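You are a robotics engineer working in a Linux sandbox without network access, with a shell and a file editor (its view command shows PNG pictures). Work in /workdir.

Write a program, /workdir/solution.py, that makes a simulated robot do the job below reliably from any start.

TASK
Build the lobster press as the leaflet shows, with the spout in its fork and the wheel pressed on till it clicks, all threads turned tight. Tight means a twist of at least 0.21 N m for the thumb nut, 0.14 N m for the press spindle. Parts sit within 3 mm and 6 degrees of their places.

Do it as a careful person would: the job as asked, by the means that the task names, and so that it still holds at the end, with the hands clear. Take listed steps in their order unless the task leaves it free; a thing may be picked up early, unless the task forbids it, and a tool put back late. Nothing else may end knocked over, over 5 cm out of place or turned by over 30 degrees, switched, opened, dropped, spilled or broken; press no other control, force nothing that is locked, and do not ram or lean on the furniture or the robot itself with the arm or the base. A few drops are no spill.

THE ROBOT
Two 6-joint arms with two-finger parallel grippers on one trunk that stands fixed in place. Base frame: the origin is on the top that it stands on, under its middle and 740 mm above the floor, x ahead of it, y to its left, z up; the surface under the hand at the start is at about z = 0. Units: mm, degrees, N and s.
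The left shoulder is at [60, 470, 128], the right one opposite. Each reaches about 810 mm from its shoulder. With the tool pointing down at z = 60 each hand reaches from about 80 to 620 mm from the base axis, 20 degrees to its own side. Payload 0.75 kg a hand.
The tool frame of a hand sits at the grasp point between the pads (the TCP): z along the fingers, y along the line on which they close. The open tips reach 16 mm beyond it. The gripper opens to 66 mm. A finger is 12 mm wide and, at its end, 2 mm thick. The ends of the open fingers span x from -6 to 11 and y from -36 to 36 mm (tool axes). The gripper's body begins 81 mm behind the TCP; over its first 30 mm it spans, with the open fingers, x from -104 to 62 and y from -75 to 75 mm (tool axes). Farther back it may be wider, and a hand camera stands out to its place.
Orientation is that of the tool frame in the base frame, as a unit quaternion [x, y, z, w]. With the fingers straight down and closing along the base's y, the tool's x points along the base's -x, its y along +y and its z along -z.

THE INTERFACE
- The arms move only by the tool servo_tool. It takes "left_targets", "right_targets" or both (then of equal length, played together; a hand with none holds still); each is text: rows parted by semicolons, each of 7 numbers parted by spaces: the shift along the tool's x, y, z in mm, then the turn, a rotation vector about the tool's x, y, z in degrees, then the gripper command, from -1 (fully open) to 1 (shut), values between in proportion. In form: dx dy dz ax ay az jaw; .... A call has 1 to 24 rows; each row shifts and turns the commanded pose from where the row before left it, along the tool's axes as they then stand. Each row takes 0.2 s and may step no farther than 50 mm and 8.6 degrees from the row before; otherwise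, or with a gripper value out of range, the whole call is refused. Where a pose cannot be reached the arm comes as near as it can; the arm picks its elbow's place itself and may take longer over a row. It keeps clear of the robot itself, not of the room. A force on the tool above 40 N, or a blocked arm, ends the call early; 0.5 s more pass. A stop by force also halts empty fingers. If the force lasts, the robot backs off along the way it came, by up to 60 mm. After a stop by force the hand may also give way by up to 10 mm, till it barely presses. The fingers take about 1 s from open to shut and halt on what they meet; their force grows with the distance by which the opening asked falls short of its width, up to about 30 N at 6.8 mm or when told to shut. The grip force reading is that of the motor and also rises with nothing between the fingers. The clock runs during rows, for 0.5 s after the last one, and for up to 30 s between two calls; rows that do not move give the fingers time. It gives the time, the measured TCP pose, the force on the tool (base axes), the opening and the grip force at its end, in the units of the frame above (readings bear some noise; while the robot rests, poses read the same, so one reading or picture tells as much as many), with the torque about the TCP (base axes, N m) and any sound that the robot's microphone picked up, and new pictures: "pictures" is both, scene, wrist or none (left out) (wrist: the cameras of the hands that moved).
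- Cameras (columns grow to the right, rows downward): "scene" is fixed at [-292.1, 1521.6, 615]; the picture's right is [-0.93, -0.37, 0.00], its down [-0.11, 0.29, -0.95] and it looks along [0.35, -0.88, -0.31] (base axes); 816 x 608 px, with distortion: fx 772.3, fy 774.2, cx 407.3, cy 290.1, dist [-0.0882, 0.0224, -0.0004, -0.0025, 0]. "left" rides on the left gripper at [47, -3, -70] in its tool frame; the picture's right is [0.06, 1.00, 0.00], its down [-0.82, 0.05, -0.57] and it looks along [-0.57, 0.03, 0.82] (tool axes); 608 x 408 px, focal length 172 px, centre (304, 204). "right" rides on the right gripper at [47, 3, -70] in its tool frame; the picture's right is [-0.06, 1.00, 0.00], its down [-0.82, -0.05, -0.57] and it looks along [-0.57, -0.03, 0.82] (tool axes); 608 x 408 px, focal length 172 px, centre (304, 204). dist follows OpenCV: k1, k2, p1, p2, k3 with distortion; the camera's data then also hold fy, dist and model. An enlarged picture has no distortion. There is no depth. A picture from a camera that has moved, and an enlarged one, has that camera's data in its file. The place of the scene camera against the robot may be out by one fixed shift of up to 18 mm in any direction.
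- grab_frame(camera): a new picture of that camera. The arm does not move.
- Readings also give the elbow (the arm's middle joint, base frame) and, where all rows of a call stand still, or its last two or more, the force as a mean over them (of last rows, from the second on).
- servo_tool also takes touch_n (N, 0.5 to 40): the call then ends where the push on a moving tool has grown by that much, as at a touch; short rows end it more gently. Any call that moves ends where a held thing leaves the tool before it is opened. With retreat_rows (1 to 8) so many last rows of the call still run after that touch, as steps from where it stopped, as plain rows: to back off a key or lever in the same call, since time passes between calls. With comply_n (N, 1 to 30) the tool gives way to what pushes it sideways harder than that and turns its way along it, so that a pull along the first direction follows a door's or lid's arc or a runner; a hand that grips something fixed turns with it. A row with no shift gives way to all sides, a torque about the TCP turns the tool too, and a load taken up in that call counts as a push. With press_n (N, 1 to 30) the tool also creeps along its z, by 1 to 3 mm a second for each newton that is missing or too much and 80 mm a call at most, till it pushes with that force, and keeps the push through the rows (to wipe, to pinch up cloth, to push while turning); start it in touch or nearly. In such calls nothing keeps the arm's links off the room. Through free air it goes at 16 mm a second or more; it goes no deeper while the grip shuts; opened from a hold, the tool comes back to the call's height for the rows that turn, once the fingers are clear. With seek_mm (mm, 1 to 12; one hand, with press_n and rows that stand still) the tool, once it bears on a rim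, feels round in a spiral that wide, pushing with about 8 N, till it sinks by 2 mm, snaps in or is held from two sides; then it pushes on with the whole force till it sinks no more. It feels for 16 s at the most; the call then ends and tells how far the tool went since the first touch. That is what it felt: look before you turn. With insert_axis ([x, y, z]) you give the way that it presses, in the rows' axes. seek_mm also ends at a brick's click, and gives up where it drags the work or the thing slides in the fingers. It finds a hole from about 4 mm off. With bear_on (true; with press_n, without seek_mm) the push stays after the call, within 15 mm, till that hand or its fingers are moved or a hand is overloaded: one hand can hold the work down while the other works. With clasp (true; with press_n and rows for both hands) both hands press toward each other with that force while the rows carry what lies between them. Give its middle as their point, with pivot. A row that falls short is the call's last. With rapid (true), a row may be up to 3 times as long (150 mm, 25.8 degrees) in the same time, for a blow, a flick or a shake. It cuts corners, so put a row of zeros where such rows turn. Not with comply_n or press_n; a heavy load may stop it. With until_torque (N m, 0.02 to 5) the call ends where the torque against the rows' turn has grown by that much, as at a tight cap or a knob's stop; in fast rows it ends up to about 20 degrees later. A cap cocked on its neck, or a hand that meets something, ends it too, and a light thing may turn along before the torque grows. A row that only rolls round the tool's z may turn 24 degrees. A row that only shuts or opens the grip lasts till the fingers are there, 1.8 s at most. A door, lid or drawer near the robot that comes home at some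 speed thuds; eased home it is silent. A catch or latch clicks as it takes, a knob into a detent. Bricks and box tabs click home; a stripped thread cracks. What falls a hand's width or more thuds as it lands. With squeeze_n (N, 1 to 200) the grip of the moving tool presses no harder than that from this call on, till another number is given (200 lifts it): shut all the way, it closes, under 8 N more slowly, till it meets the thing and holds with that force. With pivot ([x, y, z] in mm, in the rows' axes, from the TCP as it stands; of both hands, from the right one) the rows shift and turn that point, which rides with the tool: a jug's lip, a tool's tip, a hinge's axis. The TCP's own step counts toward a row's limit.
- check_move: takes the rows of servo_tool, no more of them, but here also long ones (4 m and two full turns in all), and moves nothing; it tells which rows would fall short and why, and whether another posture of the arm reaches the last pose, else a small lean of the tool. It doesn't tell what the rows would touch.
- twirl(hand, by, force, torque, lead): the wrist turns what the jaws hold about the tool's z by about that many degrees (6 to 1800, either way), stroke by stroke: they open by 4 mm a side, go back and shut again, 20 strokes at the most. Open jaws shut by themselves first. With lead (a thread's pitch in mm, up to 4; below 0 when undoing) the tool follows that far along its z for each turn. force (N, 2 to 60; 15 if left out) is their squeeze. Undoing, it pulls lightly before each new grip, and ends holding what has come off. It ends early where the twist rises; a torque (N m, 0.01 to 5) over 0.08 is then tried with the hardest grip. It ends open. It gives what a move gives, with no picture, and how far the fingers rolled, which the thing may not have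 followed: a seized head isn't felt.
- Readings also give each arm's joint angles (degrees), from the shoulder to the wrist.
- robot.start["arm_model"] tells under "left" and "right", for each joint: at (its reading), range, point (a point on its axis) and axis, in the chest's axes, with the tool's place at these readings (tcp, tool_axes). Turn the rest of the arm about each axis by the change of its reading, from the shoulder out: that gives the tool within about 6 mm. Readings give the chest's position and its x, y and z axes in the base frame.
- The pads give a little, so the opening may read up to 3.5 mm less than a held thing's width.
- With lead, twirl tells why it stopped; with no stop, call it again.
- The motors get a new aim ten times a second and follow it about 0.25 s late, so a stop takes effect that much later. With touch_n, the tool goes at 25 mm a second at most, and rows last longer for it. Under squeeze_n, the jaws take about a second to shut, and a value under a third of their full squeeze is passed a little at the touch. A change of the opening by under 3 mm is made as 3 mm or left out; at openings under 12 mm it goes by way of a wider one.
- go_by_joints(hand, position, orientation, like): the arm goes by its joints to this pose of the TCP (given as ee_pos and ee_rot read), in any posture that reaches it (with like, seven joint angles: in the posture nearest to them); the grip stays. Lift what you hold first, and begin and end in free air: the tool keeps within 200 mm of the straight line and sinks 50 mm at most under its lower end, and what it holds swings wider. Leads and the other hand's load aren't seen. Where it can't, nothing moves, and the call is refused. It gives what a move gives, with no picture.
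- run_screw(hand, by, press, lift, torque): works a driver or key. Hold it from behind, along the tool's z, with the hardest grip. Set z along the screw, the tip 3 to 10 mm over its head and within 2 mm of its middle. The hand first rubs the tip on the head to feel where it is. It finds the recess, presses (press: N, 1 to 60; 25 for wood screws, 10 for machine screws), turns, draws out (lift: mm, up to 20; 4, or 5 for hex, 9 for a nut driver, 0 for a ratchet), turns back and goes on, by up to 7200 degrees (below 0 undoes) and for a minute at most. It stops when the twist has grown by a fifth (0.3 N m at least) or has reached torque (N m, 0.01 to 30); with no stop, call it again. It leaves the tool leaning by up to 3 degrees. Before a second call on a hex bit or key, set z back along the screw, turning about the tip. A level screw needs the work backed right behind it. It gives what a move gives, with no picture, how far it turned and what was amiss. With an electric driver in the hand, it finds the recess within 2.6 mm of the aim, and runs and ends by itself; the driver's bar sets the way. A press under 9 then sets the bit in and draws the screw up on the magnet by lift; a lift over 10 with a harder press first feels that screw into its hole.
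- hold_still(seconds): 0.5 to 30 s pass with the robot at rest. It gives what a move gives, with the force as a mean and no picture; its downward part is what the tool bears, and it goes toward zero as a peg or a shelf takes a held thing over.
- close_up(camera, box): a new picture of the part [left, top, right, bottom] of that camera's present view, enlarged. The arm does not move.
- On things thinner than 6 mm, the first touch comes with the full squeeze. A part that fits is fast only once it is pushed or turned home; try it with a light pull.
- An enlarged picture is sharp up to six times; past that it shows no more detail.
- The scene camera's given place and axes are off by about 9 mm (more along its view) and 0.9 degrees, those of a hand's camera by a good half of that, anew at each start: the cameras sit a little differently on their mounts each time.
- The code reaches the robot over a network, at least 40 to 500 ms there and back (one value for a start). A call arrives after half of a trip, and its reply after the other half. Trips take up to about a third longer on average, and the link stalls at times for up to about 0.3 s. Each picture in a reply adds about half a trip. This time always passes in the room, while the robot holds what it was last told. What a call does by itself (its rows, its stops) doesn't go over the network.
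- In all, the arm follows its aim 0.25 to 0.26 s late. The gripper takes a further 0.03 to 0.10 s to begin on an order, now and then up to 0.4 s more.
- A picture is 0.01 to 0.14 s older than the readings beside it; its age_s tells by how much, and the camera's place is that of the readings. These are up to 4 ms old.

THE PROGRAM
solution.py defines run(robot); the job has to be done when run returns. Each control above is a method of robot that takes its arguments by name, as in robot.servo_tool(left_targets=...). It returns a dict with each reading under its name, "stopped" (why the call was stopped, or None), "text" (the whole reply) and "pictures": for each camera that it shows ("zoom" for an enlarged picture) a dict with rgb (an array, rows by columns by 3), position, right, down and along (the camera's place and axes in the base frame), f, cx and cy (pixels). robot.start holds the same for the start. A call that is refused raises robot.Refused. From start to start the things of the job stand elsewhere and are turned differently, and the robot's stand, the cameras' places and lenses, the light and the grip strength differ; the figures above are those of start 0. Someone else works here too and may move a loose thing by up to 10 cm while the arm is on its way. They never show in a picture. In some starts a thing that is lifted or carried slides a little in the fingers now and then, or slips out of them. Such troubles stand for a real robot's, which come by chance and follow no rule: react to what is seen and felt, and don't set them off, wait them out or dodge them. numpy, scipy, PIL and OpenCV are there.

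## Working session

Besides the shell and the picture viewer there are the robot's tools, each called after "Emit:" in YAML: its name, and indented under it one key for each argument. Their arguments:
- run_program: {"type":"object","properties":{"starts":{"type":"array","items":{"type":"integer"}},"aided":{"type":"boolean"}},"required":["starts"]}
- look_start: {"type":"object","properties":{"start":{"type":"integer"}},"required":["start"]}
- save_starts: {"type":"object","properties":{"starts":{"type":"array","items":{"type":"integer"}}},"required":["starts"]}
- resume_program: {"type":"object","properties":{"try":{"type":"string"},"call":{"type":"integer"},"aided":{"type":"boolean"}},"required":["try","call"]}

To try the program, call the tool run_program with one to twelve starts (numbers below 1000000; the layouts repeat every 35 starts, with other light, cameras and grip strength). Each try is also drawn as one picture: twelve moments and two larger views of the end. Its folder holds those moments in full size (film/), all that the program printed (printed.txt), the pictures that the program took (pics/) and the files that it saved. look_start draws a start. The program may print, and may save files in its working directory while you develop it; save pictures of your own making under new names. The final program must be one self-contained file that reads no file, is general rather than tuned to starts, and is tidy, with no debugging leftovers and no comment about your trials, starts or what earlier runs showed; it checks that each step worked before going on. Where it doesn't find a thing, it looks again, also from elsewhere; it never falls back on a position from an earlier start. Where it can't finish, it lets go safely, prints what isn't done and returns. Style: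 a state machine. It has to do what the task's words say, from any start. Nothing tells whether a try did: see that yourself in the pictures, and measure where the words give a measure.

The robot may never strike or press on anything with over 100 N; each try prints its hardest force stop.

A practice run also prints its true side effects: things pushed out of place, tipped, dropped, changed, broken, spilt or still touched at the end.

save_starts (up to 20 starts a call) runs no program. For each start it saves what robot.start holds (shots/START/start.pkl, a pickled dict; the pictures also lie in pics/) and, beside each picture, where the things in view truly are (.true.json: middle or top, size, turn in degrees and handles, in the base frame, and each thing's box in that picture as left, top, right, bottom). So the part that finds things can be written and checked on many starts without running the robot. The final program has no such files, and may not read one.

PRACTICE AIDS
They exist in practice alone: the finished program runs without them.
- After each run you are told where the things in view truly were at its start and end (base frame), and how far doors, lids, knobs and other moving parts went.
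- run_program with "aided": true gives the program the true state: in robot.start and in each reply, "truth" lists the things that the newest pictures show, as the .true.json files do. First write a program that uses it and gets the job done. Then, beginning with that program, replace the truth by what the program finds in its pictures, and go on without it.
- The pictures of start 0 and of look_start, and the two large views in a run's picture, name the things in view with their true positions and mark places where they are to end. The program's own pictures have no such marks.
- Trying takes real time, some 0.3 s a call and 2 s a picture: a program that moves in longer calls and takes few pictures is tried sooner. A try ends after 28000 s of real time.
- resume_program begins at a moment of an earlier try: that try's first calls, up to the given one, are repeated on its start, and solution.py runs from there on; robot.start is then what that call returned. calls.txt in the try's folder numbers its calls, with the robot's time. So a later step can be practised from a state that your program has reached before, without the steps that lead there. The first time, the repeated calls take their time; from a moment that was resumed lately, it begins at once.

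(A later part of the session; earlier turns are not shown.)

```bash
cd /workdir; awk '{print NF}' runs/047_start94/calls.txt | sort | uniq -c; grep -v -E "^[0-9]+ [0-9.]+ s [a-z_]+$" runs/047_start94/calls.txt | head; echo ---; grep -n -i -E "debug|todo|trial|start [0-9]|earlier run|truth|pickle|import os|/workdir" solution.py; echo "--- prints"; grep -n "print(" solution.py; echo ---; sed -n 2195,2436p solution.py
```

```text
    636 4
---
--- prints
2248:                print(f"{state.__name__}: {trouble}")
2414:        print("The press is built.")
2418:        print("Not done:", ", ".join(step.kind.name for step in self.steps) or "the last look at the press")
---
    def __init__(self, kind, height, drop, lift, places=(0,)):
        self.kind, self.drop, self.lift = kind, drop, lift
        self.seats = [pose((x, 0, height)) for x in places]


RODS = (-ROD_SPAN, ROD_SPAN)
STEPS = [Step(POT, 22, 12, 40), Step(BASKET, 26, 58, 30), Step(PLUNGER, 90, 20, 30),
         *[Step(COLUMN, 22, 162, 50, RODS)] * 2, Step(YOKE, 157, 27, 30),
         *[Step(NUT, 180, 4, 25, RODS)] * 2, Step(SPINDLE, 145, 34, 35), Step(WHEEL, 199, 14, 30)]


class Job:
    """The state machine: each state does one thing, checks it and gives the next state; None ends the job."""

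    PATIENCE = 9

    def __init__(self, robot):
        self.robot = robot
        self.room = Room([Arm(robot, name) for name in ("left", "right")])
        self.bench = Bench(self.room, Thing(BASE, np.eye(4)))
        self.lookout = Lookout(self.room)
        self.steps, self.unsorted, self.failures = list(STEPS), [], 0
        self.begin_step()

    def begin_step(self):
        self.thing = self.arm = self.plan = self.seat = self.screwing = None
        self.failures, self.rounds, self.detours, self.doubts, self.fast = 0, 0, 0, 0, False
        self.room.mishaps = []
        for arm in self.room.arms:
            arm.clicks = 0

    @property
    def step(self):
        return self.steps[0]

    def free_seats(self):
        taken = [thing.T[:2, 3] for thing in self.bench.built if thing.kind is self.step.kind]
        seats = [self.bench.base.T @ seat for seat in self.step.seats]
        return [seat for seat in seats if all(np.linalg.norm(seat[:2, 3] - place) > 20 for place in taken)]

    def nearest_seat(self, point):
        return min(self.free_seats(), key=lambda seat: np.linalg.norm(seat[:2, 3] - point[:2]))

    def on_press(self, thing):
        offset = thing.T[:3, 3] - self.nearest_seat(thing.middle)[:3, 3]
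        return np.hypot(*offset[:2]) < 45 and offset[2] > -20

    def run(self):
        state = self.calibrate
        while state:
            try:
                state = state()
            except (Trouble, self.robot.Refused, ValueError) as trouble:
                print(f"{state.__name__}: {trouble}")
                state = self.after_trouble(state)

    def after_trouble(self, state):
        self.failures += 1
        if state == self.finish:
            return self.finish if self.failures < self.PATIENCE + 3 else None
        if state == self.give_up:
            return self.finish
        if self.failures > self.PATIENCE:
            return self.give_up
        if state in (self.calibrate, self.survey, self.pick_out, self.review):
            return state
        if state == self.take:
            self.room.mishaps.append(self.thing.T @ self.plan.grip)
        elif self.arm:
            self.room.mishaps.append(self.arm.tool)
        return self.recover

    def calibrate(self):
        self.bench.base.T = upright((300, 70 + (0, 0, -170, 170)[self.failures % 4], 0))
        Calibration(self.room, self.bench.base).run()
        self.room.things.append(self.bench.base)
        return self.survey

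    def survey(self):
        self.unsorted = self.lookout.survey((0, 25, -25)[self.failures % 3])
        return self.pick_out

    def pick_out(self):
        while self.unsorted:
            self.lookout.pick_out(*self.unsorted.pop(0))
        self.begin_step()
        return self.choose

    def choose(self):
        """Plans the next leg of a part of this step's kind."""
        self.rounds += 1
        if self.rounds > 3 * self.PATIENCE:
            return self.give_up
        if any(thing.kind is self.step.kind for thing in self.room.missing):
            return self.find
        loose = [thing for thing in self.room.but(*self.bench.built) if thing.kind is self.step.kind]
        routes = [route(self.room, thing, self.lift(thing), self.free_seats(), self.step.drop, 2.5 + 5 * self.detours)
                  for thing in loose]
        self.plan, self.thing = min(zip(routes, loose), key=lambda option: option[0].cost)
        if self.plan.arm is None:
            raise Trouble(f"neither hand can get at the {self.step.kind.name}")
        self.arm = self.plan.arm
        return self.take

    def lift(self, thing):
        return self.step.drop + 20 if self.on_press(thing) else self.step.lift

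    def find(self):
        """Looks for a missing part, on its seat first if it was last seen near there."""
        step = self.step
        self.thing = thing = next(thing for thing in self.room.missing if thing.kind is step.kind)
        seat = self.nearest_seat(thing.middle)
        if self.on_press(thing):
            sunk = THREADS[step.kind].travel - self.screwing.left() if self.screwing else 0
            self.lookout.pinpoint(thing, apply(seat, step.kind.middle), seat[2, 3] + np.array([-sunk, 10]))
        if thing in self.room.missing:
            self.lookout.find(thing, self.bench.base)
        offset = thing.T[:3, 3] - seat[:3, 3]
        if np.hypot(*offset[:2]) > 5 or not -15 < offset[2] < 4 or thing.tilt > 7:
            self.screwing = None
            return self.choose
        if step.kind in THREADS:
            self.screwing = self.screwing or Screwing(self.room, thing)
            self.seat = self.seat if self.seat is not None and apart(self.seat, seat)[0] < 20 else seat
            return self.tighten
        self.seat, self.arm = seat, self.lookout.nearest_arm(thing.middle)
        return self.choose if self.doubts or (step.kind is WHEEL and not self.fast) else self.check

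    def take(self):
        if not self.bench.reach_for(self.thing, self.plan):
            return self.choose
        self.bench.take(self.thing, self.plan, self.lift(self.thing))
        return self.carry if self.plan.direct else self.set_down

    def carry(self):
        """Takes the held part to its seat and lowers it there."""
        arm, drop, planned = self.arm, self.step.drop, self.plan.end @ self.plan.grip
        height = drop + headroom(self.step.kind)
        for _ in range(3):
            shift, degrees = apart(inverse(arm.load.T), self.plan.grip)
            if shift > 5 or degrees > 7 or self.room.mishaps:
                self.plan.grip, self.plan.end = inverse(arm.load.T), best_end(self.room, arm, self.free_seats(), drop)
            if self.plan.end is None:
                self.room.mishaps.append(planned)
                return self.set_down
            hover = lifted(self.plan.end @ inverse(arm.load.T), height)
            self.room.use(arm)
            self.room.travel(arm, hover)
            self.bench.inspect(arm)
            if max(apart(hover, lifted(self.plan.end @ inverse(arm.load.T), height))) < 8:
                break
        self.seat = self.nearest_seat(self.plan.end[:3, 3])
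        self.bench.insert(arm, self.plan.end, drop)
        return self.fasten

    def set_down(self):
        """Puts the held part on the counter, to be taken anew."""
        end = None if self.plan.direct else self.plan.end
        for poses in resting_places(self.room, self.thing) if end is None else ():
            end = best_end(self.room, self.arm, poses, 0) if end is None else end
        if end is None:
            raise Trouble(f"there is no place to put the {self.thing.kind.name} down")
        self.room.use(self.arm)
        self.bench.put_down(self.arm, end)
        self.detours += 1
        return self.choose

    def fasten(self):
        """Presses the wheel home or starts a thread, and lets go."""
        if self.step.kind in THREADS:
            self.screwing = Screwing(self.room, self.thing)
            self.screwing.start(self.arm, self.seat)
            return self.tighten
        if self.step.kind is WHEEL:
            self.bench.press_home(self.arm)
            self.fast = True
        self.bench.release(self.arm)
        return self.check

    def tighten(self):
        self.thing.T = self.seat
        try:
            self.screwing.tighten(self.seat)
        finally:
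            self.arm = self.screwing.arm
        self.fast = self.screwing.left() < 1.5
        self.seat = lifted(self.seat, -self.screwing.thread.travel)
        return self.check

    def check(self):
        """Takes a part as built if it is felt to be fast, or shows on its seat from one of two sides."""
        thing, bench = self.thing, self.bench
        thing.T, within = self.seat, min(1.9 + 0.3 * self.doubts, 2.8) if thing.kind in STACKED else 4.5
        if not (self.fast or bench.shows_seated(self.arm.look(thing.surroundings), thing, within) or any(
                bench.shows_seated(view, thing, within)
                for view in self.room.watch(self.arm, thing.middle, around(thing.middle, 110, 110), 270, 30, 25))):
            self.doubts += 1
            raise Trouble(f"the {thing.kind.name} does not show on its seat")
        bench.built.append(thing)
        self.steps.pop(0)
        self.begin_step()
        return self.choose if self.steps else self.review

    def recover(self):
        """Frees the hand and looks where the press is; a part that the hand no longer holds is searched for."""
        arm = self.arm or self.lookout.nearest_arm(self.bench.base.middle)
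        self.bench.retreat(arm)
        if self.thing and not arm.load:
            self.room.lose(self.thing)
        if self.bench.base.distance(arm.tool[:3, 3] * [1, 1, 0]) < 100:
            self.bench.follow_press(next(other for other in (arm, *self.room.arms) if not other.load))
        if arm.load:
            arm.load.mishaps += 1
            hopeful = self.plan.direct and self.plan.end is not None and arm.load.mishaps < 3
            return self.carry if hopeful else self.set_down
        return self.choose

    def review(self):
        self.bench.follow_press(self.lookout.nearest_arm(self.bench.base.middle))
        print("The press is built.")
        return self.finish

    def give_up(self):
        print("Not done:", ", ".join(step.kind.name for step in self.steps) or "the last look at the press")
        if self.arm:
            self.bench.retreat(self.arm)
            if self.arm.load:
                self.set_down()
        return self.finish

    def finish(self):
        """Takes both hands clear, and empty."""
        for arm in sorted(self.room.arms, key=lambda arm: arm is not self.arm):
            if arm.load:
                arm.feel(lifted(arm.tool, -arm.tool[2, 3]), 6)
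                arm.let_go()
                self.bench.retreat(arm)
            self.room.park(arm)


def run(robot):
    Job(robot).run()
```

View /workdir/runs/047_start94/film.png

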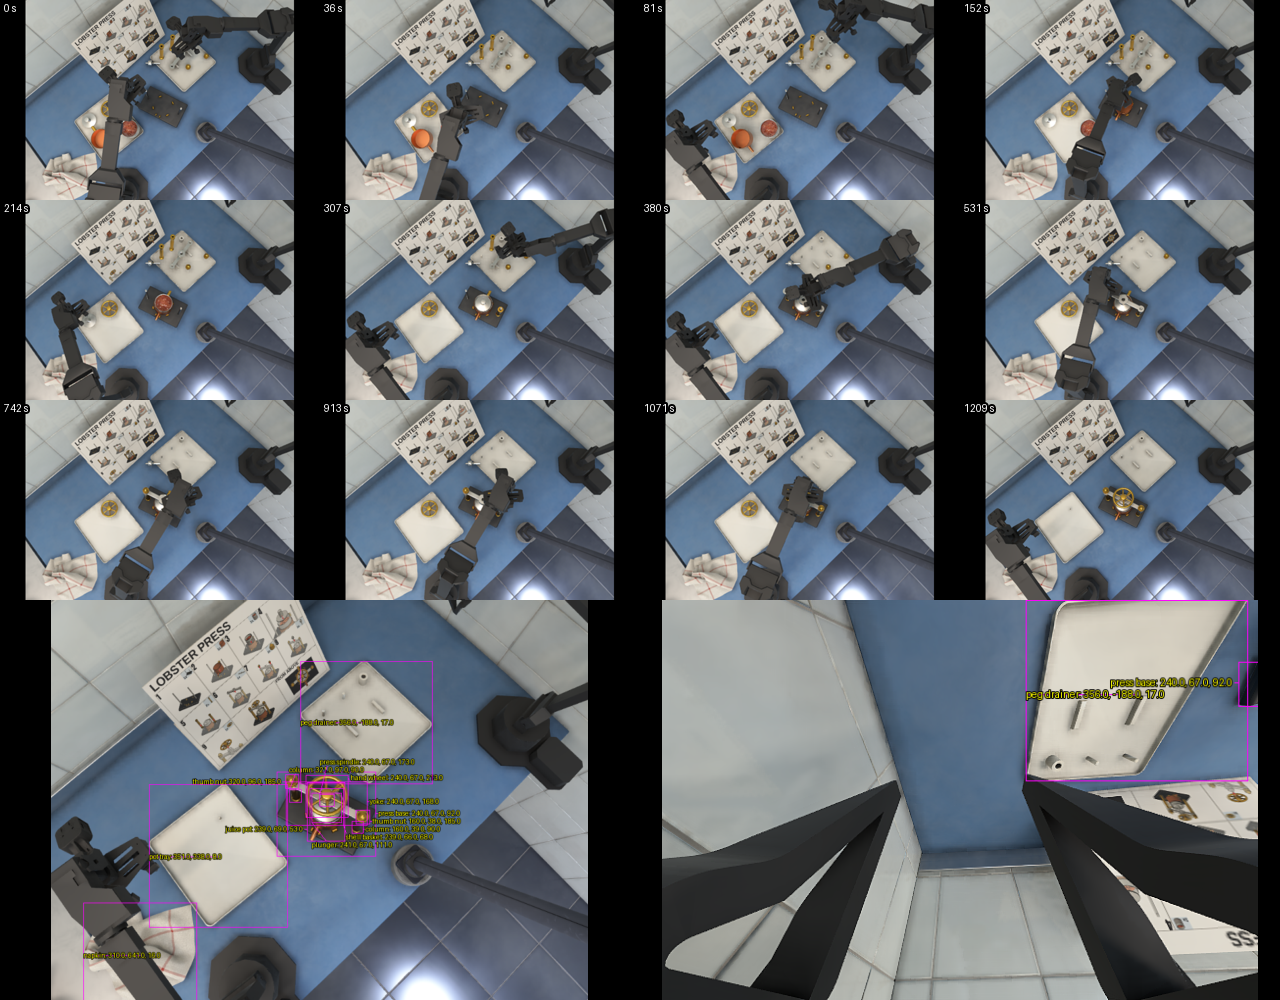

